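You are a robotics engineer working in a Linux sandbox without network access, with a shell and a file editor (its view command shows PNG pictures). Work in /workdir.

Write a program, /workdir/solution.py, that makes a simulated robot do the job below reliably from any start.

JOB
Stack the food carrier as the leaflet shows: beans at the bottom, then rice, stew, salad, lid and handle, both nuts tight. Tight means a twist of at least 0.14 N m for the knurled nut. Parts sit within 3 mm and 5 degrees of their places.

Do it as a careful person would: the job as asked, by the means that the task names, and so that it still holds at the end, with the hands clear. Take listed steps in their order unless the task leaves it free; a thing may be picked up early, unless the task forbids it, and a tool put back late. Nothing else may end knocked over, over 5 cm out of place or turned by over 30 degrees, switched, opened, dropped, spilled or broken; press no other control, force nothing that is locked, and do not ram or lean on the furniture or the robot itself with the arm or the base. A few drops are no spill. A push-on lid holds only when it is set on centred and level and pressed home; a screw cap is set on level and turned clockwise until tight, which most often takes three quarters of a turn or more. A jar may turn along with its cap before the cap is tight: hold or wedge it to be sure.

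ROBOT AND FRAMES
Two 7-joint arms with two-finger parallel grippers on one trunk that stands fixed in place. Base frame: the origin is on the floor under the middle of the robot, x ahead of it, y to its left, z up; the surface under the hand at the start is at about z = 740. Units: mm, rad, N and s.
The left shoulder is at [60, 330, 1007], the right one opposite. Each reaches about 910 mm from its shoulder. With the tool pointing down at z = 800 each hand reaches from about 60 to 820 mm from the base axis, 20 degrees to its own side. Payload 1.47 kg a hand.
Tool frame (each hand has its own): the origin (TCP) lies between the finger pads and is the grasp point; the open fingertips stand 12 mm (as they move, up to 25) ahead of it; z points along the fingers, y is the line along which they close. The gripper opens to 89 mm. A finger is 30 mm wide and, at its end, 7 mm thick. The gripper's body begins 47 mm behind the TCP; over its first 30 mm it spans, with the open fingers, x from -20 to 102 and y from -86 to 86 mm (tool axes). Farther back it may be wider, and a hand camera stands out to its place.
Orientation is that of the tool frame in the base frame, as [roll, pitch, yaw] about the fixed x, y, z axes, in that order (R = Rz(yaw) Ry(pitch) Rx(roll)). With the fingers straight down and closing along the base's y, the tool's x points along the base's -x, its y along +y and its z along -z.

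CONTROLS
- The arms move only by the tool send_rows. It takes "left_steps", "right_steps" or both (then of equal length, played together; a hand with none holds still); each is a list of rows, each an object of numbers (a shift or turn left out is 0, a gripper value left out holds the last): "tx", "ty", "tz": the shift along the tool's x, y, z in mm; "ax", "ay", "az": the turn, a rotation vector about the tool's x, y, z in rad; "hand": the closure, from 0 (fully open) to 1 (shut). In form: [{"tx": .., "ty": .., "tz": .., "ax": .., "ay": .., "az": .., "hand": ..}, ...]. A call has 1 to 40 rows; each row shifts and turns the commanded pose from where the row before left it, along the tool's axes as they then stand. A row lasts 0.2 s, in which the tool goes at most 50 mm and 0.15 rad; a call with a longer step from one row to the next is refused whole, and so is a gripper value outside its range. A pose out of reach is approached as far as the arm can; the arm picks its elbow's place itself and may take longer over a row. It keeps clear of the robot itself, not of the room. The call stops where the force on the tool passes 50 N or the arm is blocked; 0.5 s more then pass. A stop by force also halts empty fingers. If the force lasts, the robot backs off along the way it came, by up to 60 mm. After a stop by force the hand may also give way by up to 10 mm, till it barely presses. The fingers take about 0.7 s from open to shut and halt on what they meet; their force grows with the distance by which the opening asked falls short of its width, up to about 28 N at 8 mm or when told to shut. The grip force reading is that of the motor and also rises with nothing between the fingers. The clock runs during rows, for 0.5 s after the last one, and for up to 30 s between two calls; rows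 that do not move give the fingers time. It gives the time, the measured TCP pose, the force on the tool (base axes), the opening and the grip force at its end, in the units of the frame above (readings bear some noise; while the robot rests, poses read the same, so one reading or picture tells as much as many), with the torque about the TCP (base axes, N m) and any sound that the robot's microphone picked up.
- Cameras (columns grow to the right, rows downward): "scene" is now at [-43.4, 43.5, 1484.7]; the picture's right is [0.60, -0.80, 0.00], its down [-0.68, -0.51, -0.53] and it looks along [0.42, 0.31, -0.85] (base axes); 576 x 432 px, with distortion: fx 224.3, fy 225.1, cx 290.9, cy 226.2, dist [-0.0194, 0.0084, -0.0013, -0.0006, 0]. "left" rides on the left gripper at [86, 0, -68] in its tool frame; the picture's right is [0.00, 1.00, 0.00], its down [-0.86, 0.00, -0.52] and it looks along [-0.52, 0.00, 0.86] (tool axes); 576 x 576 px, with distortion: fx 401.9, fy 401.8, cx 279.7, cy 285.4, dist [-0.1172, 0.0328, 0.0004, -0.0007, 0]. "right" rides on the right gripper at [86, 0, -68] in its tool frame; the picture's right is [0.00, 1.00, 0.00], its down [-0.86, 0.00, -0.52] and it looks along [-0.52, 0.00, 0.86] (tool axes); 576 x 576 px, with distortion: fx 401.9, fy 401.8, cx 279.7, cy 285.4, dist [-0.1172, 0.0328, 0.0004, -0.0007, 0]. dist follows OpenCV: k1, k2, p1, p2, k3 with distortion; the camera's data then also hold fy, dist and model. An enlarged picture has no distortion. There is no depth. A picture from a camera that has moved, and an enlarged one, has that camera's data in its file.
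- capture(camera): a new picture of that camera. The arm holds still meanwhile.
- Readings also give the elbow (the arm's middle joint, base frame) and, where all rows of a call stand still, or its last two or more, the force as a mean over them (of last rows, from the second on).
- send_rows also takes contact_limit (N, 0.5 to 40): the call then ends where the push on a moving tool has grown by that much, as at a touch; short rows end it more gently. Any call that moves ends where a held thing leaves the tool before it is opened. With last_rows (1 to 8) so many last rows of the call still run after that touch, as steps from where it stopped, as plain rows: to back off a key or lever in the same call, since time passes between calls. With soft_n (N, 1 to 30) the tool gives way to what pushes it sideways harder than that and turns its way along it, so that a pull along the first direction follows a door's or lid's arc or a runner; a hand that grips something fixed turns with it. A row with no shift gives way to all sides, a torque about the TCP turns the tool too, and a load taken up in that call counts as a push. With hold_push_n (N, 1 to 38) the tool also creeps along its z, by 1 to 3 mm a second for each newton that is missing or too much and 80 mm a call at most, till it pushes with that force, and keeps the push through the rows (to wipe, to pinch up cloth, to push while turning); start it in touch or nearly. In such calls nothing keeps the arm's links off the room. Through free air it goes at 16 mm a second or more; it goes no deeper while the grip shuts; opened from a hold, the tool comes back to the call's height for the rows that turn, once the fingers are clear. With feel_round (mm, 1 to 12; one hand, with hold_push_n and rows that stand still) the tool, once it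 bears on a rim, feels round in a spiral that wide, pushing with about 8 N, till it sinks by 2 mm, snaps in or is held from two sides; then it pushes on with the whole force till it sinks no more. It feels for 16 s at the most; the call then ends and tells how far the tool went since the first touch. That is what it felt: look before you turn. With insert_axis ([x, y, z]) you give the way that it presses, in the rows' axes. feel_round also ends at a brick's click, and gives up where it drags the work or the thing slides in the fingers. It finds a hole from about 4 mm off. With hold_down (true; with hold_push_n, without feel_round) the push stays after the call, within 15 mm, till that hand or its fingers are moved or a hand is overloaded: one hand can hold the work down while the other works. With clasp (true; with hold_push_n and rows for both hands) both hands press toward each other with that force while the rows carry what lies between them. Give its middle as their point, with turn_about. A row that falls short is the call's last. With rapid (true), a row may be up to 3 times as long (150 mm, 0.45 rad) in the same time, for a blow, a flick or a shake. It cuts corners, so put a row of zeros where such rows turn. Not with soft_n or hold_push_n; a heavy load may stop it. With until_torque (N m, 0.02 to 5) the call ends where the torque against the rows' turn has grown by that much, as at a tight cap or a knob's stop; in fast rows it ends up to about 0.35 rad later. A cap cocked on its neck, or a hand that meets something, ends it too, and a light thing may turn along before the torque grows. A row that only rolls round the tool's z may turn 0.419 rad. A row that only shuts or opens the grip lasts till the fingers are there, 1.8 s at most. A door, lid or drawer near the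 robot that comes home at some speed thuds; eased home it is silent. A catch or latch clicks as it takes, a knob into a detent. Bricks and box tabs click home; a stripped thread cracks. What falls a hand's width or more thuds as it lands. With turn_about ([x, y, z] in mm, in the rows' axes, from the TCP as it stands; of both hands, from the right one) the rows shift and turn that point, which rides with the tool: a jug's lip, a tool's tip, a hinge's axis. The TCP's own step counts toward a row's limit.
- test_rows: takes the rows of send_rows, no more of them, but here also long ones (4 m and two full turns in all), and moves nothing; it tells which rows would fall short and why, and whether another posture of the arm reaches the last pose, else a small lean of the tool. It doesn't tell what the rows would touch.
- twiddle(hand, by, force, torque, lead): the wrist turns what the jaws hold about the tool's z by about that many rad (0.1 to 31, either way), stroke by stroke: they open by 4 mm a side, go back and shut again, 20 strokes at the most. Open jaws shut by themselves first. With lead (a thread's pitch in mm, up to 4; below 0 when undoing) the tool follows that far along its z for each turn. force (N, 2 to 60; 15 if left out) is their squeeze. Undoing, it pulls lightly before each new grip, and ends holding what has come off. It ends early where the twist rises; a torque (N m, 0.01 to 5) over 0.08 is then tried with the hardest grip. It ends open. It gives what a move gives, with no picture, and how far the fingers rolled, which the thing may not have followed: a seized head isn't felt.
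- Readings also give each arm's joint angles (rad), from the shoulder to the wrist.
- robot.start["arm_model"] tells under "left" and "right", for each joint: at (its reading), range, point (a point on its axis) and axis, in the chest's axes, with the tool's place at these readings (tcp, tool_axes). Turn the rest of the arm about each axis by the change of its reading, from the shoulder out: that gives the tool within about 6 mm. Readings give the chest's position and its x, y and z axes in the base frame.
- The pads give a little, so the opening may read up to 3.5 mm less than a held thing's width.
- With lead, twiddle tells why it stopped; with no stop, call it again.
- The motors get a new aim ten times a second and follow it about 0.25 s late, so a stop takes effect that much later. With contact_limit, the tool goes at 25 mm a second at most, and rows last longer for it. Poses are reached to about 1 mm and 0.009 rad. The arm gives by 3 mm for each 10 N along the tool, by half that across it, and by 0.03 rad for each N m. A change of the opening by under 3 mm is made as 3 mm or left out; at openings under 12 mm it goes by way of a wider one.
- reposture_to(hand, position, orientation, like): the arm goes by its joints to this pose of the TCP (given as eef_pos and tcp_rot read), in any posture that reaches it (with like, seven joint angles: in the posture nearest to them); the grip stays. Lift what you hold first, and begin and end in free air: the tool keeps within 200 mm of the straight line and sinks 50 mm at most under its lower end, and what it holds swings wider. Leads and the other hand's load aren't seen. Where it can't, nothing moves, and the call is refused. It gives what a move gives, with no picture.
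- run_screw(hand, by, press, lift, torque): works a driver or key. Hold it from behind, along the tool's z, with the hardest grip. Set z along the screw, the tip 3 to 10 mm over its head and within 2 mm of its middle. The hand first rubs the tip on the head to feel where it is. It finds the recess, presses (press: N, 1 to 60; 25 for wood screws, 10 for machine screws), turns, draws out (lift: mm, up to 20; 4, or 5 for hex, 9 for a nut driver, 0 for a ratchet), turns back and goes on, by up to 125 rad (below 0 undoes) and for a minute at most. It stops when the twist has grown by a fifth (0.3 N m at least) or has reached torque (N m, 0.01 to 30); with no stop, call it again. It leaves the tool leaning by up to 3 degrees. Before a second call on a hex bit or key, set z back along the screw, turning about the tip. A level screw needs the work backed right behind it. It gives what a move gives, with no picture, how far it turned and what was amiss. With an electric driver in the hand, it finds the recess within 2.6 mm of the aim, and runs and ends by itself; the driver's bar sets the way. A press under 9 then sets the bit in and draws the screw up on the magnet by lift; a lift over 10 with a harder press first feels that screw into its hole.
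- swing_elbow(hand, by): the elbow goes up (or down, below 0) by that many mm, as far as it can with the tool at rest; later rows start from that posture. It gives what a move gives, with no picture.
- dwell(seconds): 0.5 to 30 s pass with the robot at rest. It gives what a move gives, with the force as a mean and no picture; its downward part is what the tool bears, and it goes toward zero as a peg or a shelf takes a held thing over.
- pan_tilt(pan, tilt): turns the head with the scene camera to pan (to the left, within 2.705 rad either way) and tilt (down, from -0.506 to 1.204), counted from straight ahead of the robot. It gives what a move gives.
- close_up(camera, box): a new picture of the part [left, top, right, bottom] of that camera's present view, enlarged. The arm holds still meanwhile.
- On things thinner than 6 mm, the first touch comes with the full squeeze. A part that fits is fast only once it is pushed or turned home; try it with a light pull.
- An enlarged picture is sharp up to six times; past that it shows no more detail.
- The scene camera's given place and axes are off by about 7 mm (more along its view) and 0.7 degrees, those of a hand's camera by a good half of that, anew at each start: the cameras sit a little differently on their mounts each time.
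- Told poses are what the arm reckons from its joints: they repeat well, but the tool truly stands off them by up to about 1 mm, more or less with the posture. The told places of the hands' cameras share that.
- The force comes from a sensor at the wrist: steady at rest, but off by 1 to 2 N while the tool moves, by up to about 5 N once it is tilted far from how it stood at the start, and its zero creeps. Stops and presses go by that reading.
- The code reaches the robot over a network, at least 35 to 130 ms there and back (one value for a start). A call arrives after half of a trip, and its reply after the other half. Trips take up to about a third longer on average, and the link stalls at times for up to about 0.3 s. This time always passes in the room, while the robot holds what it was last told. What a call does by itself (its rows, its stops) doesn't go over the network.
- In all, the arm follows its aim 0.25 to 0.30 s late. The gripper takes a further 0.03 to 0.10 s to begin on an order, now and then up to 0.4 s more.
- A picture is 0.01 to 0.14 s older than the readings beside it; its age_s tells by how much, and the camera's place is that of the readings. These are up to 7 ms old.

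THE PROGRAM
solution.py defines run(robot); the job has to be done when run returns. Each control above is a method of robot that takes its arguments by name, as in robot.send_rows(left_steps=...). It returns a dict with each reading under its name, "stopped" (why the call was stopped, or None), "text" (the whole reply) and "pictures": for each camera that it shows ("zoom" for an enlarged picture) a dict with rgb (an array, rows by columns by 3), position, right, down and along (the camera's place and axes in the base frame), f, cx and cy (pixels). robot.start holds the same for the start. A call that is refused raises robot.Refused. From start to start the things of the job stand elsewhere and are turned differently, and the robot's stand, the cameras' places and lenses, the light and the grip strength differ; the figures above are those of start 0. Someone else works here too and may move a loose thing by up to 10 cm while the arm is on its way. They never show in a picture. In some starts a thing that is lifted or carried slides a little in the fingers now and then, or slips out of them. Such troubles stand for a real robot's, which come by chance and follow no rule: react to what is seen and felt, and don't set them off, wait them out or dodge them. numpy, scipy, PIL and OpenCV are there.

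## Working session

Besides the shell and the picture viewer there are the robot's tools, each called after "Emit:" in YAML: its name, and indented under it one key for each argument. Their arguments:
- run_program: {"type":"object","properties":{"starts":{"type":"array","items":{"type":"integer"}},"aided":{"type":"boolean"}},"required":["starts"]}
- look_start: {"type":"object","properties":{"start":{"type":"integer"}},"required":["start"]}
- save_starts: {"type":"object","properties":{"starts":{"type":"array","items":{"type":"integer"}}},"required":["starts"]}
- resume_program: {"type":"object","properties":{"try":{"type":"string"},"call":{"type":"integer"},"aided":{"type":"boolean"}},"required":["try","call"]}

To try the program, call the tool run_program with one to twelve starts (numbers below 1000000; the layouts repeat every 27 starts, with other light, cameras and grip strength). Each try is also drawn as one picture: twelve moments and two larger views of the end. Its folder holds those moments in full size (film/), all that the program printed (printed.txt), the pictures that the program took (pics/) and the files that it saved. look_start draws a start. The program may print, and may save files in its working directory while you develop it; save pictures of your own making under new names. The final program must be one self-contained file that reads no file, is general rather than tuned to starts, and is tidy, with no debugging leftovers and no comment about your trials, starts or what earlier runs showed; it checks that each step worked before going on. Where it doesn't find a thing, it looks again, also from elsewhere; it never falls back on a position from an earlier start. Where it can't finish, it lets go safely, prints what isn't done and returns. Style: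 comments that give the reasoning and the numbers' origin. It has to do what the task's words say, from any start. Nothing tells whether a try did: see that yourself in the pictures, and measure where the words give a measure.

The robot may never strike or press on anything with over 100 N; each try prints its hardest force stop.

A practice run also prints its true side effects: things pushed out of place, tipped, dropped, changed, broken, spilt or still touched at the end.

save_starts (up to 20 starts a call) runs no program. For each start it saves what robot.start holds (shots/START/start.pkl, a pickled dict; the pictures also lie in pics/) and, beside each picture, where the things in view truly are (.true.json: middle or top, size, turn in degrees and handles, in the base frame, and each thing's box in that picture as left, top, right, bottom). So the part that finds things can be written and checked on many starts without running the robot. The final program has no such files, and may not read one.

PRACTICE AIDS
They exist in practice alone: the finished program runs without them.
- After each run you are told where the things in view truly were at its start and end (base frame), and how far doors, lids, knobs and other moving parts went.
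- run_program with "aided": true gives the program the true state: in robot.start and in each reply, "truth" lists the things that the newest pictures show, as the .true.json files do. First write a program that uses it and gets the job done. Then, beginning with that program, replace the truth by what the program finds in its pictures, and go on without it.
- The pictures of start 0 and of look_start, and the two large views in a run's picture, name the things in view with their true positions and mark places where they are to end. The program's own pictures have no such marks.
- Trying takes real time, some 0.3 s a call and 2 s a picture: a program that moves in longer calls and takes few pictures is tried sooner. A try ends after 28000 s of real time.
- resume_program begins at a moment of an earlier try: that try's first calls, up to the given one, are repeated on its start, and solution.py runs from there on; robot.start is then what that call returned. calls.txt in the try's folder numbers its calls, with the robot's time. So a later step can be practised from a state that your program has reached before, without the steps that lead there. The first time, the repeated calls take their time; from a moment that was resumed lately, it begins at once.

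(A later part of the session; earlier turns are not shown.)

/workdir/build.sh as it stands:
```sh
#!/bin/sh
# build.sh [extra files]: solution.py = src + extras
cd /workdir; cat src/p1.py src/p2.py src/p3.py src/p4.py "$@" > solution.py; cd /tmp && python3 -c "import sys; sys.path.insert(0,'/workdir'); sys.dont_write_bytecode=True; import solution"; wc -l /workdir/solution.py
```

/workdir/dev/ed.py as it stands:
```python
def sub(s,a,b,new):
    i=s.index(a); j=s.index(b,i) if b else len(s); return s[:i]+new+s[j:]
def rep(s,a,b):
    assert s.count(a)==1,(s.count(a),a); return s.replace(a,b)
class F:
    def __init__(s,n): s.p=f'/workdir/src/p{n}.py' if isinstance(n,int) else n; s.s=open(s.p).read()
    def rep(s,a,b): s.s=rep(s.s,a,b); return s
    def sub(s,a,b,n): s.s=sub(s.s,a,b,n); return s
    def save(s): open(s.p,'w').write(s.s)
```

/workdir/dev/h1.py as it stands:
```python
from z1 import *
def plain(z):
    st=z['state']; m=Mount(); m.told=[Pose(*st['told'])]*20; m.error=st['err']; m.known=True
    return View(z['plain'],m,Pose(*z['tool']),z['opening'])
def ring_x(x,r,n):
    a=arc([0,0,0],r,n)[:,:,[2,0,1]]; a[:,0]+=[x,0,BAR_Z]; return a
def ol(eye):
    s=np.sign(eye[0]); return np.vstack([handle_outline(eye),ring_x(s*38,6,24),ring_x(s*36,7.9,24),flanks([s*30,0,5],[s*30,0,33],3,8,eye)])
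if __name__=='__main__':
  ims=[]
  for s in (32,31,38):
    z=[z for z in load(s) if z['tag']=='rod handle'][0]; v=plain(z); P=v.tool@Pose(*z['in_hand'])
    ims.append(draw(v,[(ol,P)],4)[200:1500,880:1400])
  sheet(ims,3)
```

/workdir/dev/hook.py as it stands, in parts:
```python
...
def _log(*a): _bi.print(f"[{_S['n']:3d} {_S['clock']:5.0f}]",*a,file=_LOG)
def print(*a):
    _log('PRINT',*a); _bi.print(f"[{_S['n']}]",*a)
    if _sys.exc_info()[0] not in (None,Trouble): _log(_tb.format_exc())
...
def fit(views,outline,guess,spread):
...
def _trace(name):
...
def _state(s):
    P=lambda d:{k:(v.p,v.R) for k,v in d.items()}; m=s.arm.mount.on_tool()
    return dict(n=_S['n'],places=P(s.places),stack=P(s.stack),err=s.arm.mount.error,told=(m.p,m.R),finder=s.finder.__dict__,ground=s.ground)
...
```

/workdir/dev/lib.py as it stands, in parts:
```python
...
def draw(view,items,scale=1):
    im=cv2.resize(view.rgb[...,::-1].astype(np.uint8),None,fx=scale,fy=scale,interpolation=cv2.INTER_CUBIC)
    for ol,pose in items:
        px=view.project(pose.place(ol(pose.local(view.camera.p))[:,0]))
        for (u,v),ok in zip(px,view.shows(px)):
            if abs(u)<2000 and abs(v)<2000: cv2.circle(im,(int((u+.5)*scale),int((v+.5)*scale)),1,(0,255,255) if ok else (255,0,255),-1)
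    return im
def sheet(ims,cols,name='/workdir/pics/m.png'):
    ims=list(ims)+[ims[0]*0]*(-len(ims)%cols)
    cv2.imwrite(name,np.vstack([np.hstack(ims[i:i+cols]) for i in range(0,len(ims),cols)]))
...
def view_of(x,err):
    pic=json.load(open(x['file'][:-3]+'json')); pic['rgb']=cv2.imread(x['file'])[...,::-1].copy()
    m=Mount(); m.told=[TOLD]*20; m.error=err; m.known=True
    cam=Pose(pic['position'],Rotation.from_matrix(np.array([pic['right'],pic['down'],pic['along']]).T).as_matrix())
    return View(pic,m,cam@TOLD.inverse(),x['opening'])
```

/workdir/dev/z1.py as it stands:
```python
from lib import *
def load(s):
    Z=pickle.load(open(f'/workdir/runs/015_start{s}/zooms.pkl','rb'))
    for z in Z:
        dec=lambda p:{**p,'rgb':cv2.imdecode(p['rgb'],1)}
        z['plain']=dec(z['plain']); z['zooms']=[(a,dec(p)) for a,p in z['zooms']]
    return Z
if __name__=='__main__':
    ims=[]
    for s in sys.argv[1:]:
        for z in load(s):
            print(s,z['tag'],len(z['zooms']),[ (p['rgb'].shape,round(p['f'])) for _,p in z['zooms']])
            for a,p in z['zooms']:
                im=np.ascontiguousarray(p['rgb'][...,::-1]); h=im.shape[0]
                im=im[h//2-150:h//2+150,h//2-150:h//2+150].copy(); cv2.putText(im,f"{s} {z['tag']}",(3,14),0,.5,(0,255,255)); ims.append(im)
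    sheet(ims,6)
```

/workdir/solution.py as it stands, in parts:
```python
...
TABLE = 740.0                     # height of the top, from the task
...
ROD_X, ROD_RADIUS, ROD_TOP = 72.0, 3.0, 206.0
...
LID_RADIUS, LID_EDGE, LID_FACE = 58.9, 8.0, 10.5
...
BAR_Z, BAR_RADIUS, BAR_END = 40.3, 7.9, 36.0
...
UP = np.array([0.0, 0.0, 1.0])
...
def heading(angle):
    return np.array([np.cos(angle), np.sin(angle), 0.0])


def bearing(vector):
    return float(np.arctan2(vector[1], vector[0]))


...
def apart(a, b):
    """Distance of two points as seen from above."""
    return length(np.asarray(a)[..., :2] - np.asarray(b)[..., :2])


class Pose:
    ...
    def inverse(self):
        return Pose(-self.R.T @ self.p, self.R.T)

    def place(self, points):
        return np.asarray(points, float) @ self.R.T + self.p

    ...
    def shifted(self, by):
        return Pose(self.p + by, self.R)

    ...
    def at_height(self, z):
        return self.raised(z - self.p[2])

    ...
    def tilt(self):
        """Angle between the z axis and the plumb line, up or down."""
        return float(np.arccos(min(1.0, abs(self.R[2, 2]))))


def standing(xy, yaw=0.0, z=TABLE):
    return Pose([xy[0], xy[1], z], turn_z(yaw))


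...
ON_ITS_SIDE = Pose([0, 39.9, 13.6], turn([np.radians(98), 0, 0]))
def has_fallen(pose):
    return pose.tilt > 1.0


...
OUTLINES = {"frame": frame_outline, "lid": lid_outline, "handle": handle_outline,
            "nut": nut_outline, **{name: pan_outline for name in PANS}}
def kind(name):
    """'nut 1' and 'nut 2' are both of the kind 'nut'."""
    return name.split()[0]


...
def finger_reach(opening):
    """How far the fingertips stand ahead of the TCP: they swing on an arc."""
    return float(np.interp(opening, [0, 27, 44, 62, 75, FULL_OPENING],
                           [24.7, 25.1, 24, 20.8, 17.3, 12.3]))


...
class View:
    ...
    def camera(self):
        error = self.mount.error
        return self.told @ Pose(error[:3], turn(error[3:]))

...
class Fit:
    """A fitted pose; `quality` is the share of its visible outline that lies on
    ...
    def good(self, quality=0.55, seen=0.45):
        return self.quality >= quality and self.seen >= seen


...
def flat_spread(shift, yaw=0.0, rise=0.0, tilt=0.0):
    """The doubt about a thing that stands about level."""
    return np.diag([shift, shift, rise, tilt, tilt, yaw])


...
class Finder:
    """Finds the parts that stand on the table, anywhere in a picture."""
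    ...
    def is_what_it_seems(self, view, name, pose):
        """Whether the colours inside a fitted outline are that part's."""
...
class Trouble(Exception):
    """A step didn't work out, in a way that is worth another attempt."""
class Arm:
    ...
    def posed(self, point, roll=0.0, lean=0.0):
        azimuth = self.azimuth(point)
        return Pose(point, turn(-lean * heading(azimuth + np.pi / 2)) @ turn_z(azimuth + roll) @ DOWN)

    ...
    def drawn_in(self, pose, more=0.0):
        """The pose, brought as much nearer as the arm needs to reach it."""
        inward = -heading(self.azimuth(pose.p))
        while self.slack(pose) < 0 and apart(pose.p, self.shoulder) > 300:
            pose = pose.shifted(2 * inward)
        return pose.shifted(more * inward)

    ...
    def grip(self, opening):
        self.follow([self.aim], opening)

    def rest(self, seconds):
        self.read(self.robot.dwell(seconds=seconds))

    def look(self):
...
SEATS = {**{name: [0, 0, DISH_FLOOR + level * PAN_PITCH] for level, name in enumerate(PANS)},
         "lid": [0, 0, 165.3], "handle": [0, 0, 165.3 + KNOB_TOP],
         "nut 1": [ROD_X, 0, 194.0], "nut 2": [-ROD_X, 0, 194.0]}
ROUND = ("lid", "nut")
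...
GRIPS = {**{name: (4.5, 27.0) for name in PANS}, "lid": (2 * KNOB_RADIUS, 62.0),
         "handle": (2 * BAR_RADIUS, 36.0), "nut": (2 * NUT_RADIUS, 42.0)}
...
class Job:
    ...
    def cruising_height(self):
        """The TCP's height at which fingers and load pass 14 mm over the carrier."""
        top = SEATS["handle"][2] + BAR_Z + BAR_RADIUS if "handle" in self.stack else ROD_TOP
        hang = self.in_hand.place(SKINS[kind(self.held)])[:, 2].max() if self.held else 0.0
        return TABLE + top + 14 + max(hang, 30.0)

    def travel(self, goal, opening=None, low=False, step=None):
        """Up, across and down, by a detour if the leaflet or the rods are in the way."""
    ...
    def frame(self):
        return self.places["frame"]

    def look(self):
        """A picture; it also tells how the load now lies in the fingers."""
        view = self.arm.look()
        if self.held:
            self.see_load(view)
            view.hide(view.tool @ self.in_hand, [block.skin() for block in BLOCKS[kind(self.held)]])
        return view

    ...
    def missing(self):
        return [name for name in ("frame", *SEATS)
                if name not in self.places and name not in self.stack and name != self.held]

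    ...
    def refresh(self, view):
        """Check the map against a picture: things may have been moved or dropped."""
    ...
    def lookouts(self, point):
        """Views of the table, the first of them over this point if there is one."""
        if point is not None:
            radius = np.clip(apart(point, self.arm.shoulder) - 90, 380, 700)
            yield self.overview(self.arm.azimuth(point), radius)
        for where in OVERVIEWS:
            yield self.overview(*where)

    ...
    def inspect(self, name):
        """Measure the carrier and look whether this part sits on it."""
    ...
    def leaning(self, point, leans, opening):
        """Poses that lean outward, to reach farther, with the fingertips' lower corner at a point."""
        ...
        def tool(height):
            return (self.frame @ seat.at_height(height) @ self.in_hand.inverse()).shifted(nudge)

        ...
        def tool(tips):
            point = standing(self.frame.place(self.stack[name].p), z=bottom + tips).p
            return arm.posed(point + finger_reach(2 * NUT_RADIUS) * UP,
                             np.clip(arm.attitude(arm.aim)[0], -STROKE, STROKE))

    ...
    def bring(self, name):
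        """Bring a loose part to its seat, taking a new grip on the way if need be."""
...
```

View /tmp/m.png

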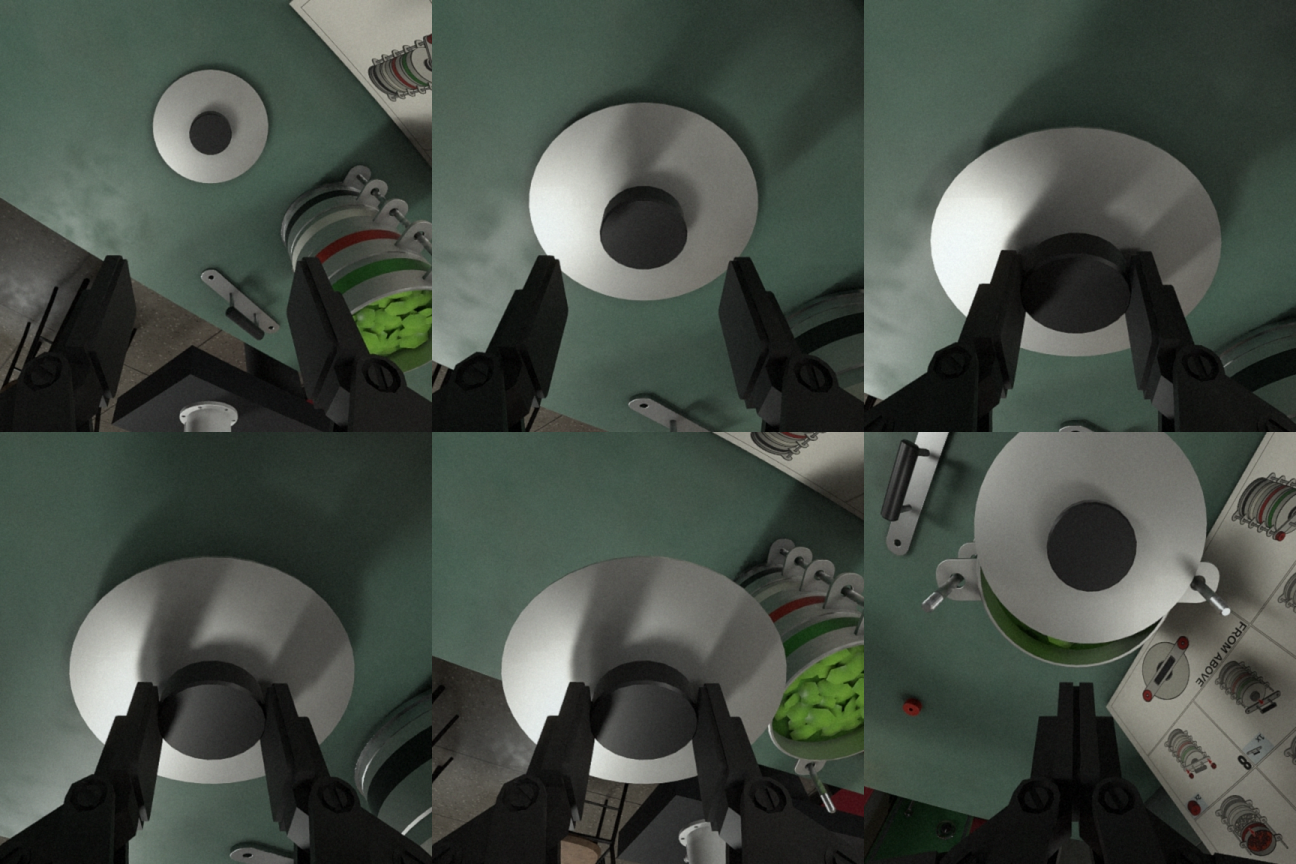

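```bash
cd /workdir; cat dev/slips.py; ls runs | sed 's/_start.*//' | sort | uniq -c | tr '\n' ' '
```

```text
import glob,re,sys
n=0
for f in sorted(glob.glob('/workdir/runs/0*_start*/log.txt')):
    r=f.split('/')[3]
    if int(r[:3])<int(sys.argv[1]) or '>> survey' not in open(f).read(): continue
    n+=1; part=stage=None; o=[]; last=None
    for l in open(f):
        m=re.search(r'>> (\w+) ?(.*)',l)
        if m:
            if m[1]=='assemble': part=m[2]
            elif m[1]!='measure_rods': stage=m[1]
        m=re.search(r'send_rows (\d+).*?\[([-\d.]+), ([-\d.]+), ([-\d.]+)\] J7',l)
        if m: last=float(m[4])
        if 'PRINT' in l and 'carrier is stacked' not in l:
            t=l.split('PRINT')[1]
            k='OUT' if 'left the tool' in t else 'slid' if 'slid' in t else 'mv' if 'where it was' in t else t.strip()[-28:].replace(' ','_')
            o.append(f"{part[:3] if part else ''}:{k}@{stage[:5]}{last:.0f}")
    print(r.replace('_start',' '),*o)
print(n)
      1 002       1 004       1 005       1 006       1 007       1 008       3 009      12 010       6 011       2 012       1 013       6 014      10 015       8 016       6 017       1 018       1 019       1 020       1 021       1 022       1 023       9 024       1 025       1 026       1 027      10 028       6 029      12 030      12 031      12 032       1 033       1 034      12 035      12 036      12 037 
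```

```bash
cd /workdir; cat dev/lib.py; cat dev/base.py | head -40; cat dev/z3.py; cat dev/z2.py | head -60
```

```text
import sys,pickle,time,glob,os; sys.path.insert(0,'/workdir')
exec(''.join(open(f).read() for f in sorted(glob.glob('/workdir/src/p*.py'))))
np.set_printoptions(suppress=True,precision=2,linewidth=170)
NM={'black bean pan':'beans','white rice pan':'rice','red stew pan':'stew','green salad pan':'salad','carrier frame':'frame','carrier lid':'lid','carrying handle':'handle','knurled nut':'nut','food carrier leaflet':'leaflet'}
def tpose(t):
    n=NM[t['name']]; P=standing(t['centre'],np.radians(t['yaw'])+(np.pi/2 if n=='leaflet' else 0),t['foot_top_z'][0]); return P.shifted(-96.5*P.R[:,0]) if n=='leaflet' else P
def survey(s,run='010'):
    d=pickle.load(open(f'/workdir/runs/{run}_start{s}/survey.pkl','rb')); m=Mount()
    V=[View(x['pic'],m,Pose(x['p'],x['R']),x['opening']) for x in d['shots']]
    return m,V,[t for t in d['truth'] if t['name'] in NM],d['shoulder']
def draw(view,items,scale=1):
    im=cv2.resize(view.rgb[...,::-1].astype(np.uint8),None,fx=scale,fy=scale,interpolation=cv2.INTER_CUBIC)
    for ol,pose in items:
        px=view.project(pose.place(ol(pose.local(view.camera.p))[:,0]))
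        for (u,v),ok in zip(px,view.shows(px)):
            if abs(u)<2000 and abs(v)<2000: cv2.circle(im,(int((u+.5)*scale),int((v+.5)*scale)),1,(0,255,255) if ok else (255,0,255),-1)
    return im
def sheet(ims,cols,name='/workdir/pics/m.png'):
    ims=list(ims)+[ims[0]*0]*(-len(ims)%cols)
    cv2.imwrite(name,np.vstack([np.hstack(ims[i:i+cols]) for i in range(0,len(ims),cols)]))
def pmap(f,xs):
    from multiprocessing import Pool
    cv2.setNumThreads(1)
    with Pool(2) as p:
        for o in p.imap(f,xs): print(o)
import re,json
def looks(run):
    """[(call, picture dict, tool, opening, truth line, following log lines)] from a run's log and pics"""
    L=open(f'/workdir/runs/{run}/log.txt').read().split('\n'); pics=sorted(glob.glob(f'/workdir/runs/{run}/pics/*_left.png'))[1:]
    calls=[int(l.split()[0]) for l in open(f'/workdir/runs/{run}/calls.txt') if 'capture' in l]
    out=[]; by={}
    for l in L:
        m=re.match(r'\[ *(\d+) ',l)
        if m: by.setdefault(int(m[1]),[]).append(l)
    for c,f in zip(calls,pics):
        w=[re.search(r' w ([\d.]+)',l) for k in range(c) for l in by.get(k,[])]; w=float([x for x in w if x][-1][1])
        out.append(dict(call=c,file=f,opening=w,lines=by.get(c,[])))
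    m=[l for l in L if '] mount' in l][0]; v=re.findall(r'\[([-\d. e]+)\]',m)[1:3]
    err=np.r_[np.array(v[0].split(),float),np.array(v[1].split(),float)/1000]
    return out,err
_s=pickle.load(open('/workdir/shots/0/start.pkl','rb')); _p=_s['pictures']['left']
TOLD=Pose(_s['left_eef_pos'],Rotation.from_euler('xyz',_s['left_tcp_rot']).as_matrix()).inverse()@Pose(_p['position'],Rotation.from_matrix(np.array([_p['right'],_p['down'],_p['along']]).T).as_matrix())
def view_of(x,err):
    pic=json.load(open(x['file'][:-3]+'json')); pic['rgb']=cv2.imread(x['file'])[...,::-1].copy()
    m=Mount(); m.told=[TOLD]*20; m.error=err; m.known=True
    cam=Pose(pic['position'],Rotation.from_matrix(np.array([pic['right'],pic['down'],pic['along']]).T).as_matrix())
    return View(pic,m,cam@TOLD.inverse(),x['opening'])
import numpy as np, cv2, pickle, time
from scipy.spatial.transform import Rotation as Rot
def rv(v): return Rot.from_rotvec(v).as_matrix()
def lg(R): return Rot.from_matrix(R).as_rotvec()
def Rz(a): return rv([0,0,a])
DOWN=np.diag([-1.,1,-1])
CAM=np.array([86.,0,-68])
class Bot:
    def __init__(s,robot):
        s.r=robot; s.last=robot.start; s.n=0
    def call(s,name,**k):
        o=getattr(s.r,name)(**k)
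        if 'left_eef_pos' in o: s.last=o
        return o
    def pose(s,h):
        return np.array(s.last[h+'_eef_pos']), Rot.from_euler('xyz',s.last[h+'_tcp_rot']).as_matrix()
    def rows(s,h,p1,R1,step=40,turn=.14,hand=None):
        p0,R0=s.pose(h); w=lg(R0.T@R1)
        n=max(1,int(np.ceil(max(np.linalg.norm(p1-p0)/step,np.linalg.norm(w)/turn))))
        out=[]
        for i in range(n):
            t=(R0@rv(w*i/n)).T@(p1-p0)/n
            r=dict(zip(('tx','ty','tz','ax','ay','az'),map(float,[*t,*(w/n)])))
            if hand is not None: r['hand']=hand
            out.append(r)
        return out
    def go(s,h,p,R=None,step=40,hand=None,**k):
        if R is None: R=s.pose(h)[1]
        p=np.array(p,float)
        o=s.call('send_rows',**{h+'_steps':s.rows(h,p,R,step,hand=hand)},**k)
        q,Q=s.pose(h)
        print('go',h,p.round(1),'err',(q-p).round(1),np.degrees(lg(Q@R.T)).round(2),'F',o[h+'_force'],o[h+'_moment'],o['stopped'],'t',o['clock'],list(o.get('pictures',{})))
        return o
    def save(s,name,o):
        pickle.dump(o,open(name+'.pkl','wb'))
        for c,p in o['pictures'].items(): cv2.imwrite(f'{name}_{c}.png',p['rgb'][...,::-1])
def proj(pic,P):
    d=np.array(P,float)-pic['position']; z=d@pic['along']; x=d@pic['right']/z; y=d@pic['down']/z
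    k=pic.get('dist',[0]*5); r2=x*x+y*y; g=1+k[0]*r2+k[1]*r2*r2
    return np.stack([pic['f']*(x*g+2*k[2]*x*y+k[3]*(r2+2*x*x))+pic['cx'],pic.get('fy',pic['f'])*(y*g+k[2]*(r2+2*y*y)+2*k[3]*x*y)+pic['cy']],-1)
from h1 import *
def one(s):
    o=[]; last=None
    for z in load(s):
        if z['tag']==last: continue
        last=z['tag']; w=plain(z); fr=Pose(*z['state']['places']['frame'])
        if z['held']: w.hide(w.tool@Pose(*z['in_hand']),[b.skin() for b in BLOCKS[kind(z['held'])]])
        T=[]
        for a,p in z['zooms']:
            v=CloseUp(p,w); tip=standing(fr.place([a*ROD_X,0,0]),z=946.)
            rs=[fit([v],tip_outline,tip.shifted(np.array([dx,dy,0])),flat_spread(2.)) for dx,dy in((0,0),(3,3),(-3,3),(3,-3),(-3,-3),(7,0),(0,7),(-7,0),(0,-7))]
            b=max(rs,key=lambda r:r.quality); T.append(b.pose.p)
            wrong=max([0]+[r.quality for r in rs if apart(r.pose.p,b.pose.p)>.5])
            o.append(f"{z['tag'][:1]}{z['tag'].split(' ',1)[1][:2]} {b.quality*100:.0f}/{wrong*100:.0f} d{apart(b.pose.p,tip.p):.1f}")
        if len(T)==2: o[-1]+=f" L{apart(*T):.1f}"
    return f"{s}: "+' | '.join(o)
pmap(one,[29,30,31,32,33,34,38,46,50,51])
z=load(29)[0]; print(z['plain']['along'],z['zooms'][0][1]['along'])
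from z1 import *
def views(z):
    st=z['state']; m=Mount(); m.told=[Pose(*st['told'])]*20; m.error=st['err']; m.known=True
    tool=Pose(*z['tool']); out=[]
    for a,p in z['zooms']:
        v=View(p,m,tool,z['opening']); v.free[:]=1
        if z['held']: v.hide(v.tool@Pose(*z['in_hand']),[b.skin() for b in BLOCKS[kind(z['held'])]])
        out.append((a,v))
    return Pose(*st['places']['frame']),out
def tip_outline(eye,rf=1.95,rs=2.95,zs=1.0):
    e=[arc([0,0,0],rf,32)]
    if apart(eye,[0,0])<0.8*eye[2]: e.append(half_ring([0,0,-zs],rs,16,eye,far=True))
    e.append(flanks([0,0,-15],[0,0,-1],2.95,8,eye))
    return np.vstack(e)
def one(s):
    o=[];ims=[]; last=None
    for z in load(s):
        if z['tag']==last: continue
        last=z['tag']
        fr,V=views(z)
        for a,v in V:
            tip=standing(fr.place([a*ROD_X,0,0]),z=946.)
            if apart(v.camera.p,tip.p)>0.8*(v.camera.p[2]-946): continue
            rs=[fit([v],tip_outline,tip.shifted(np.array([dx,dy,0])),flat_spread(2.)) for dx,dy in((0,0),(2,2),(-2,2),(2,-2),(-2,-2))]
            b=max(rs,key=lambda r:r.quality)
            n=sum(apart(r.pose.p,b.pose.p)<.3 for r in rs)
            o.append(f"{z['tag'][:1]}{z['tag'].split(' ',1)[1][:3]} q{b.quality:.2f} n{n} d{apart(b.pose.p,tip.p):.1f}")
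            im=draw(v,[(tip_outline,b.pose)]); c=v.project(b.pose.p).astype(int); im=cv2.copyMakeBorder(im,80,80,80,80,0)[c[1]:c[1]+160,c[0]:c[0]+160].copy()
            cv2.putText(im,f"{s} {b.quality:.2f} n{n}",(3,14),0,.45,(0,255,255)); ims.append(im)
    pickle.dump(ims,open(f'/tmp/z{s}.pkl','wb'))
    return f"{s}: "+' | '.join(o)
if __name__=='__main__':
    S=[29,30,31,32,33,34,38,46,50,51]; pmap(one,S)
    sheet([im for s in S for im in pickle.load(open(f'/tmp/z{s}.pkl','rb'))],12)
```

```bash
cd /workdir; python3 dev/slips.py 14; cat dev/e12.py dev/e13.py dev/e14.py
```

```text
014 0 ste:OUT@carry810 lid:OUT@carry793
014 1
014 13 bea:OUT@carry1003
014 29 lid:OUT@carry797 han:slid@carry1012 nut:ut_sticks_7_mm_over_its_seat@lower978 nut:ut_sticks_6_mm_over_its_seat@lower977 nut:ut_sticks_6_mm_over_its_seat@lower976 nut:ut_sticks_6_mm_over_its_seat@lower976
014 41
014 51 bea:OUT@carry810 bea:_in_the_fingers_as_it_should@sight1019 bea:_in_the_fingers_as_it_should@carry809 bea:_in_the_fingers_as_it_should@carry809 bea:_in_the_fingers_as_it_should@carry810 bea:_in_the_fingers_as_it_should@carry809 bea:_in_the_fingers_as_it_should@carry810 bea:_in_the_fingers_as_it_should@carry810 bea:d,_lid,_handle,_nut_1,_nut_2@let_g1100
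015 29 bea:_in_the_fingers_as_it_should@sight1018 bea:OUT@carry811 ric:_lost_their_hold_on_the_rice@carry812 sal:d_sticks_32_mm_over_its_seat@lower956 han:slid@carry1010 nut:he_nut_is_nowhere_to_be_seen@screw1120 nut:he_nut_is_nowhere_to_be_seen@screw1120
015 30
015 31 ric:slid@carry1016 sal:OUT@carry909 nut:he_nut_is_nowhere_to_be_seen@screw1119
015 32 han:e_sticks_15_mm_over_its_seat@lower992 han:le_sticks_3_mm_over_its_seat@lower981 han:_place:_handle,_nut_1,_nut_2@withd1099
015 33 lid:OUT@carry884 han:slid@carry1009
015 34 lid:OUT@carry795 lid:OUT@carry792 nut:mv@sight1021 nut:_frame_is_nowhere_to_be_seen@let_g1120 nut:_frame_is_nowhere_to_be_seen@let_g1120 nut:_frame_is_nowhere_to_be_seen@let_g1120 nut:_frame_is_nowhere_to_be_seen@let_g1120 nut:_frame_is_nowhere_to_be_seen@let_g1122 nut:_frame_is_nowhere_to_be_seen@let_g1119 nut:_frame_is_nowhere_to_be_seen@let_g1120 nut:Not_in_place:_nut_2@withd1100
015 38 bea:mv@pick834 ste:OUT@carry811 sal:_in_the_fingers_as_it_should@sight1016 lid:OUT@carry796
015 46 han:OUT@carry895 han:handle_is_nowhere_to_be_seen@carry1120 han:handle_is_nowhere_to_be_seen@carry1120 han:handle_is_nowhere_to_be_seen@carry1120 han:handle_is_nowhere_to_be_seen@carry1120 han:handle_is_nowhere_to_be_seen@carry1119 han:handle_is_nowhere_to_be_seen@carry1119 han:handle_is_nowhere_to_be_seen@carry1120 han:_place:_handle,_nut_1,_nut_2@withd1100
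015 50
015 51 sal:OUT@carry810 nut:1:_the_nut_doesn't_get_tight@screw964
016 52
016 53
016 54
016 55 han:arrier_is_nowhere_to_be_seen@inspe1120
016 56
016 57
016 58 nut:mv@pick803 nut:mv@pick804
016 59 ric:slid@carry809 lid:OUT@carry795 lid:mv@pick990 lid:mv@pick990 lid:mv@pick990 lid:mv@pick976 lid:mv@pick976 lid:mv@pick976 lid:mv@pick816 lid:mv@pick990 lid:OUT@carry792 lid:e:_lid,_handle,_nut_1,_nut_2@withd1100
017 60 ric:OUT@carry1052 ste:OUT@carry811
017 61
017 62
017 63 bea:OUT@carry810 bea:mv@pick834
017 64
017 65
024 69
024 70 ste:mv@pick834 sal:OUT@carry811 sal:slid@carry1015 lid:e_arm_doesn't_get_to_its_aim@pick998
024 71 ric:mv@pick833
024 72
024 73 nut:mv@pick807
024 74
024 75 bea:mv@pick834 bea:slid@carry811
024 76 ric:mv@pick834 ste:OUT@carry811
024 77
028 100 lid:mv@pick815
028 78
028 79 ste:OUT@carry812 lid:OUT@carry795 lid:OUT@carry974 lid:OUT@carry872 nut:e_arm_doesn't_get_to_its_aim@pick1021
028 80 lid:mv@pick816 han:OUT@carry908
028 81 lid:OUT@carry791 han:OUT@carry912 han:slid@carry1009
028 82
028 85 ste:OUT@carry812
028 93 ric:mv@pick833 lid:OUT@carry797 lid:slid@carry796
028 94 bea:OUT@carry941
028 95 ric:OUT@carry1088 sal:mv@pick834 lid:OUT@carry794
029 58 bea:_it_doesn't_sit_in_its_place@inspe1009 ric:_it_doesn't_sit_in_its_place@inspe1010 ste:_it_doesn't_sit_in_its_place@inspe1010 sal:_it_doesn't_sit_in_its_place@inspe1010 lid:_it_doesn't_sit_in_its_place@inspe1010 han:_it_doesn't_sit_in_its_place@inspe1040
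029 70 bea:_it_doesn't_sit_in_its_place@inspe1010 ric:_it_doesn't_sit_in_its_place@inspe1011 ste:_it_doesn't_sit_in_its_place@inspe1010 sal:mv@pick834 sal:_it_doesn't_sit_in_its_place@inspe1009 lid:_it_doesn't_sit_in_its_place@inspe1009 han:_it_doesn't_sit_in_its_place@inspe1041
029 80 bea:mv@pick834 bea:OUT@carry812 bea:_it_doesn't_sit_in_its_place@inspe1010 bea:mv@sight1017 ric:_it_doesn't_sit_in_its_place@inspe1010 ste:_it_doesn't_sit_in_its_place@inspe1010 ste:slid@carry1017 sal:_it_doesn't_sit_in_its_place@inspe1010 lid:OUT@carry795 lid:_it_doesn't_sit_in_its_place@inspe1010 han:_it_doesn't_sit_in_its_place@inspe1041
029 82 bea:_it_doesn't_sit_in_its_place@inspe1010 ric:_it_doesn't_sit_in_its_place@inspe1010 ste:_it_doesn't_sit_in_its_place@inspe1010 sal:_it_doesn't_sit_in_its_place@inspe1010 lid:_it_doesn't_sit_in_its_place@inspe1010 han:mv@pick826 han:_it_doesn't_sit_in_its_place@inspe1040
029 94 bea:mv@pick834 bea:_it_doesn't_sit_in_its_place@inspe1010 ric:_it_doesn't_sit_in_its_place@inspe1010 ste:_it_doesn't_sit_in_its_place@inspe1009 sal:_it_doesn't_sit_in_its_place@inspe1010 lid:_it_doesn't_sit_in_its_place@inspe1010 han:_it_doesn't_sit_in_its_place@inspe1041
029 95 bea:_it_doesn't_sit_in_its_place@inspe1011 bea:mv@sight1018 ric:_it_doesn't_sit_in_its_place@inspe1009 ric:mv@sight1018 ste:_it_doesn't_sit_in_its_place@inspe1011 ste:t_sticks_71_mm_over_its_seat@lower950 sal:_it_doesn't_sit_in_its_place@inspe1010 lid:_it_doesn't_sit_in_its_place@inspe1009 han:it_sticks_2_mm_over_its_seat@lower983 han:_it_doesn't_sit_in_its_place@inspe1040
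030 110
030 111 ric:OUT@carry909 ric:OUT@carry811 lid:OUT@carry795 han:OUT@carry813
030 113
030 114 bea:_it_doesn't_sit_in_its_place@inspe1010 bea:_it_doesn't_sit_in_its_place@inspe1010
030 115
030 116
030 117 sal:slid@carry810
030 118 nut:mv@pick807
030 119 sal:e_fingers_didn't_close_on_it@let_g828
030 120
030 121
030 122 bea:slid@carry1016 ste:OUT@carry812 lid:OUT@carry792 han:OUT@carry1007 han:le:_it_is_nowhere_to_be_seen@searc1120 han:le:_it_is_nowhere_to_be_seen@searc1121 han:le:_it_is_nowhere_to_be_seen@searc1120 han:le:_it_is_nowhere_to_be_seen@searc1120 han:le:_it_is_nowhere_to_be_seen@searc1120 han:le:_it_is_nowhere_to_be_seen@searc1120 han:le:_it_is_nowhere_to_be_seen@searc1120 han:le:_it_is_nowhere_to_be_seen@searc1120 han:le:_it_is_nowhere_to_be_seen@searc1120 han:t_done:_handle,_nut_1,_nut_2@park1099
031 122 bea:slid@carry810 sal:OUT@carry811 lid:OUT@carry794
031 123 nut:e_fingers_didn't_close_on_it@let_g802
031 124 ste:slid@carry1015 han:slid@carry806 nut:mv@pick807
031 125 sal:fingers_have_lost_their_hold@carry811 sal:OUT@inspe817 sal:OUT@sight1084 lid:mv@pick816
031 126 lid:OUT@carry968
031 127 bea:mv@pick833
031 128 lid:e_fingers_didn't_close_on_it@let_g810 han:_it_doesn't_sit_in_its_place@inspe1040
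031 129 han:_in_the_fingers_as_it_should@carry1009 han:_in_the_fingers_as_it_should@carry1008
031 130 ric:OUT@carry883 ric:mv@pick834 han:slid@carry804
031 131 lid:OUT@carry795 lid:OUT@carry911
031 132
031 134
033 202
035 297 nut:mv@pick809
035 298 ste:fingers_have_lost_their_hold@carry812 ste:OUT@inspe815 sal:OUT@carry811 lid:OUT@carry796
035 299 ric:mv@pick833 lid:OUT@carry796
035 300 han:mv@pick989
035 301
035 302 lid:OUT@carry996 lid:OUT@carry902
035 303 sal:e_fingers_didn't_close_on_it@let_g828
035 304 bea:mv@pick834
035 305 lid:OUT@sight1065
035 306 nut:e_arm_doesn't_get_to_its_aim@pick1024
035 320
035 321 ste:OUT@carry812 ste:OUT@carry811 ste:OUT@carry937
92

# ---- experiment: judge the first seating of each part as off, so that it is lifted off and set on anew
_insp=Job.inspect; _once=set()
def _inspect(s,name):
    ok=_insp(s,name)
    if ok and kind(name)!='nut' and name not in _once:
        _once.add(name); s.places[name]=s.frame@s.stack.pop(name); _log('FORCED reseat',name); return False
    return ok
Job.inspect=_inspect

# ---- experiment: stop after the survey (keeps the state file)
def _stop(j,name): _pk.dump(_state(j),open('state_beans.pkl','wb')); raise SystemExit
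_r13=run
def run(robot):
    Job.assemble=_stop
    try: _r13(robot)
    except SystemExit: pass

# ---- experiment: go on from the fallen handle of 032_start202
def run(robot):
    r=_Spy(robot); j=_restore(r,'/workdir/runs/033_start202/state_beans.pkl')
    for n in list(SEATS)[:5]: j.places.pop(n,0); j.stack[n]=Pose(SEATS[n],np.eye(3))
    j.places['frame']=standing([661,377],j.frame.yaw); del j.places['handle']; j.last_seen=np.array([690,215,740.])
    try: print(j.insist('handle',10,j.assemble,'handle')); j.park()
    except Exception: _log(_tb.format_exc()); raise
```

```bash
cd /workdir; cp solution.py sol_036.py; cat > /tmp/ed1.py <<'EOF'
import sys; sys.path.insert(0,'/workdir/dev'); sys.dont_write_bytecode=True
from ed import F
F(1).rep('''def has_fallen(pose):
    return pose.tilt > 1.0
''','''def has_fallen(pose):
    return pose.tilt > 1.0


def is_propped(pose):
    """Whether a part lies on something else than the bare table."""
    return pose.p[2] - has_fallen(pose) * ON_ITS_SIDE.p[2] > TABLE + 2.5
''').save()
F(2).rep('''def hinged_spread(''','''def resting_spread(name, pose, shift, rise=0.0):
    """The doubt about a part that has been seen before: only the table fixes its height and tilt."""
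    yaw = 0.0 if kind(name) in ROUND else 0.03
    return flat_spread(shift, yaw, 2.5, 0.04) if is_propped(pose) else flat_spread(shift, yaw, rise)


def hinged_spread(''').rep('''flat_spread(2.5, 0.0 if name in ("lid", "nut") else 0.04, rise)''','''flat_spread(2.5, 0.0 if name in ROUND else 0.04, rise)''').rep('''    def leaflet(self, views, frame):''','''    def find_propped(self, view, name, lowest, highest):
        """The pose of a part that lies askew on something, between these heights; or None."""
        # 10 mm of height change a rim's apparent radius by one cell of a plan.
        guesses = [pose for base in np.arange(lowest, highest + 5, 10)
                   for _, pose in self.guesses(view, {name}, base)]
        best = Fit(None, 0.0, 0.0)
        for pose in guesses:
            for share in (1.0, 1.0, 0.4):     # each fit gets about 0.2 rad nearer to a steep tilt
                spread = share * flat_spread(3.0, 0.0 if name in ROUND else 0.05, 5.0, 0.12)
                result = fit([view], OUTLINES[name], pose, spread)
                pose = result.pose
            if result.quality > best.quality and result.good(0.62) and self.is_what_it_seems(view, name, pose):
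                best = result
        return best.pose

    def leaflet(self, views, frame):''').save()
F(1).rep('''# How far over a part's underside its holes begin.''','''ROUND = ("lid", "nut")                                          # their turn doesn't matter
# How far over a part's underside its holes begin.''').save()
F(4).rep('''ROUND = ("lid", "nut")
''','').rep('''                spread = flat_spread(3.0, 0.03 * (kind(name) not in ROUND))
                result = fit([view], OUTLINES[kind(name)], pose, spread)
''','''                result = fit([view], OUTLINES[kind(name)], pose, resting_spread(name, pose, 3.0))
''').rep('''        spread = flat_spread(2.5, 0.03 * (kind(name) not in ROUND), 0.7)
        view = self.look()
        result = fit([view], OUTLINES[kind(name)], self.places.pop(name), spread)
''','''        view, place = self.look(), self.places.pop(name)
        result = fit([view], OUTLINES[kind(name)], place, resting_spread(name, place, 2.5, 0.7))
''').rep('''                self.refresh(view)
                if name in self.places:
                    return
            raise Trouble("it is nowhere to be seen")
''','''                self.refresh(view)
                # What has dropped may lean on a neighbour or on the frame's foot.
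                if name in self.places or self.admit_propped(view, name, 0, 30):
                    return
            raise Trouble("it is nowhere to be seen")

    def admit_propped(self, view, name, lowest, highest):
        """Enter a part on the map if it lies on something, this high over the table."""
        pose = kind(name) != "nut" and self.finder.find_propped(view, name, TABLE + lowest, TABLE + highest)
        if pose:
            self.places[name] = pose
        return name in self.places

    def lies_on_top(self, name):
        """Whether a part that was lost near the carrier has dropped onto it.

        It may hide a rod there, so it has to come off before the carrier is measured.
        """
        if name not in self.missing() or self.last_seen is None or apart(self.last_seen, self.frame.p) > 140:
            return False
        view = next(self.lookouts(self.frame.p))
        return self.admit_propped(view, name, SEATS[name][2] - 12, ROD_TOP)
''').rep('''        if not self.inspect(name):
            self.bring(name)
''','''        if self.lies_on_top(name) or not self.inspect(name):
            self.bring(name)
''').rep('''        floor, width = place.place([0, 0, LID_FACE + 1.2 if name == "lid" else 2.5]), GRIPS[kind(name)][0]
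        plumb = [self.arm.posed(floor + finger_reach(width) * UP, roll) for roll in (0.0, 0.8, -0.8, 1.6, -1.6)]
        return plumb + list(self.leaning(floor, np.arange(0.15, 1.0, 0.07), width))
''','''        level = standing(place.p, place.yaw, place.p[2])
        floor, width = level.place([0, 0, LID_FACE + 1.2 if name == "lid" else 2.5]), GRIPS[kind(name)][0]
        tools = [self.arm.posed(floor + finger_reach(width) * UP, roll) for roll in (0.0, 0.8, -0.8, 1.6, -1.6)]
        tools += self.leaning(floor, np.arange(0.15, 1.0, 0.07), width)
        return [place @ level.inverse() @ tool for tool in tools]      # the hand tilts as the part does
''').rep('''        bar = standing(place.place(BAR_Z * UP), bearing(place.R[:, 2]) + side, TABLE + 2)
''','''        middle = place.place(BAR_Z * UP)
        bar = standing(middle, bearing(place.R[:, 2]) + side, middle[2] - BAR_RADIUS + 2)
''').save()
EOF
python3 /tmp/ed1.py
cat > dev/e15.py <<'EOF'

# ---- experiment: lid and handle are dropped once over the carrier; no nuts
_sr=Job.sight_rod; _dropped=set()
def _sight_rod(s,seat):
    name=s.held
    if name in('lid','handle') and name not in _dropped:
        _dropped.add(name); rng=np.random.default_rng(int(abs(s.frame.p[0]*1000))+len(name))
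        off=rng.uniform(10,60)*heading(rng.uniform(0,2*np.pi)); tool=s.frame@seat@s.in_hand.inverse()
        s.travel(s.arm.drawn_in(tool.shifted(off).at_height(s.cruising_height())))
        _log('DROP',name,s.frame.R.T@off); _pk.dump(_state(s),open(f'state_drop_{name}.pkl','wb'))
        s.arm.grip(s.width+10); s.arm.rest(1.0); s.arm.grip(0.0)
        raise Trouble('dropped on purpose')
    return _sr(s,seat)
Job.sight_rod=_sight_rod
_asm=Job.assemble
def _assemble(s,name):
    if kind(name)!='nut': return _asm(s,name)
Job.assemble=_assemble
for _n in('lies_on_top',): _trace(_n)
EOF
./build.sh dev/hook.py dev/e15.py
cat > dev/t14.py <<'EOF'
from lib import *
P='/workdir/runs/037_start453/pics/'
def V(n,op=88.8): return view_of(dict(file=P+f'{n:03d}_left.png',opening=op),np.zeros(6))
ov=[V(n) for n in (5,7,10)]
f=Finder(ov,np.array([60,330,1007.]))
for n in (218,220,222,226):
    v=V(n); t=time.time(); p=f.find_propped(v,'lid',740+153,946)
    print(n,v.camera.p,None if not p else (p.p,np.degrees(p.tilt)),round(time.time()-t,1))
    t=time.time(); print('   low',f.find_propped(v,'lid',740,770),f.find_propped(v,'handle',740+176,946),f.find_propped(v,'stew',740+73,946),round(time.time()-t,1))
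EOF
cd dev; python3 -B t14.py
```

```text
2132 /workdir/solution.py
218 [ 485.4  546.2 1222.8] (array([532.78, 563.02, 916.19]), np.float64(0.8781255760165869)) 0.7
   low None None None 8.6
220 [ 512.6  752.6 1223.6] None 0.5
   low None <lib.Pose object at 0x7fb71b78b590> None 9.0
222 [ 672.   422.3 1222.3] None 0.4
   low None None None 8.1
226 [ 523.3  259.  1222.1] None 0.9
   low None None None 8.4
```

```bash
cd /workdir/dev; cat > t14b.py <<'EOF'
from lib import *
P='/workdir/runs/037_start453/pics/'
def V(n,op=88.8): return view_of(dict(file=P+f'{n:03d}_left.png',opening=op),np.zeros(6))
ov=[V(n) for n in (5,7,10)]
f=Finder(ov,np.array([60,330,1007.]))
ims=[]
for n in (218,220,222,226):
    v=V(n); it=[]
    p=f.find_propped(v,'lid',740+153,946)
    if p: it.append((lid_outline,p))
    if n==220:
        p=f.find_propped(v,'handle',740+176,946); print(p.p,p.tilt,fit([v],handle_outline,p,flat_spread(.1)).__dict__); it.append((handle_outline,p))
    ims.append(draw(v,it))
sheet(ims,2,'/tmp/m.png')
EOF
python3 -B t14b.py
```

```text
[622.17 609.73 926.57] 0.2509983064734811 {'pose': <lib.Pose object at 0x7f226254eff0>, 'quality': 0.6482758620689655, 'seen': 0.7837837837837838}
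```

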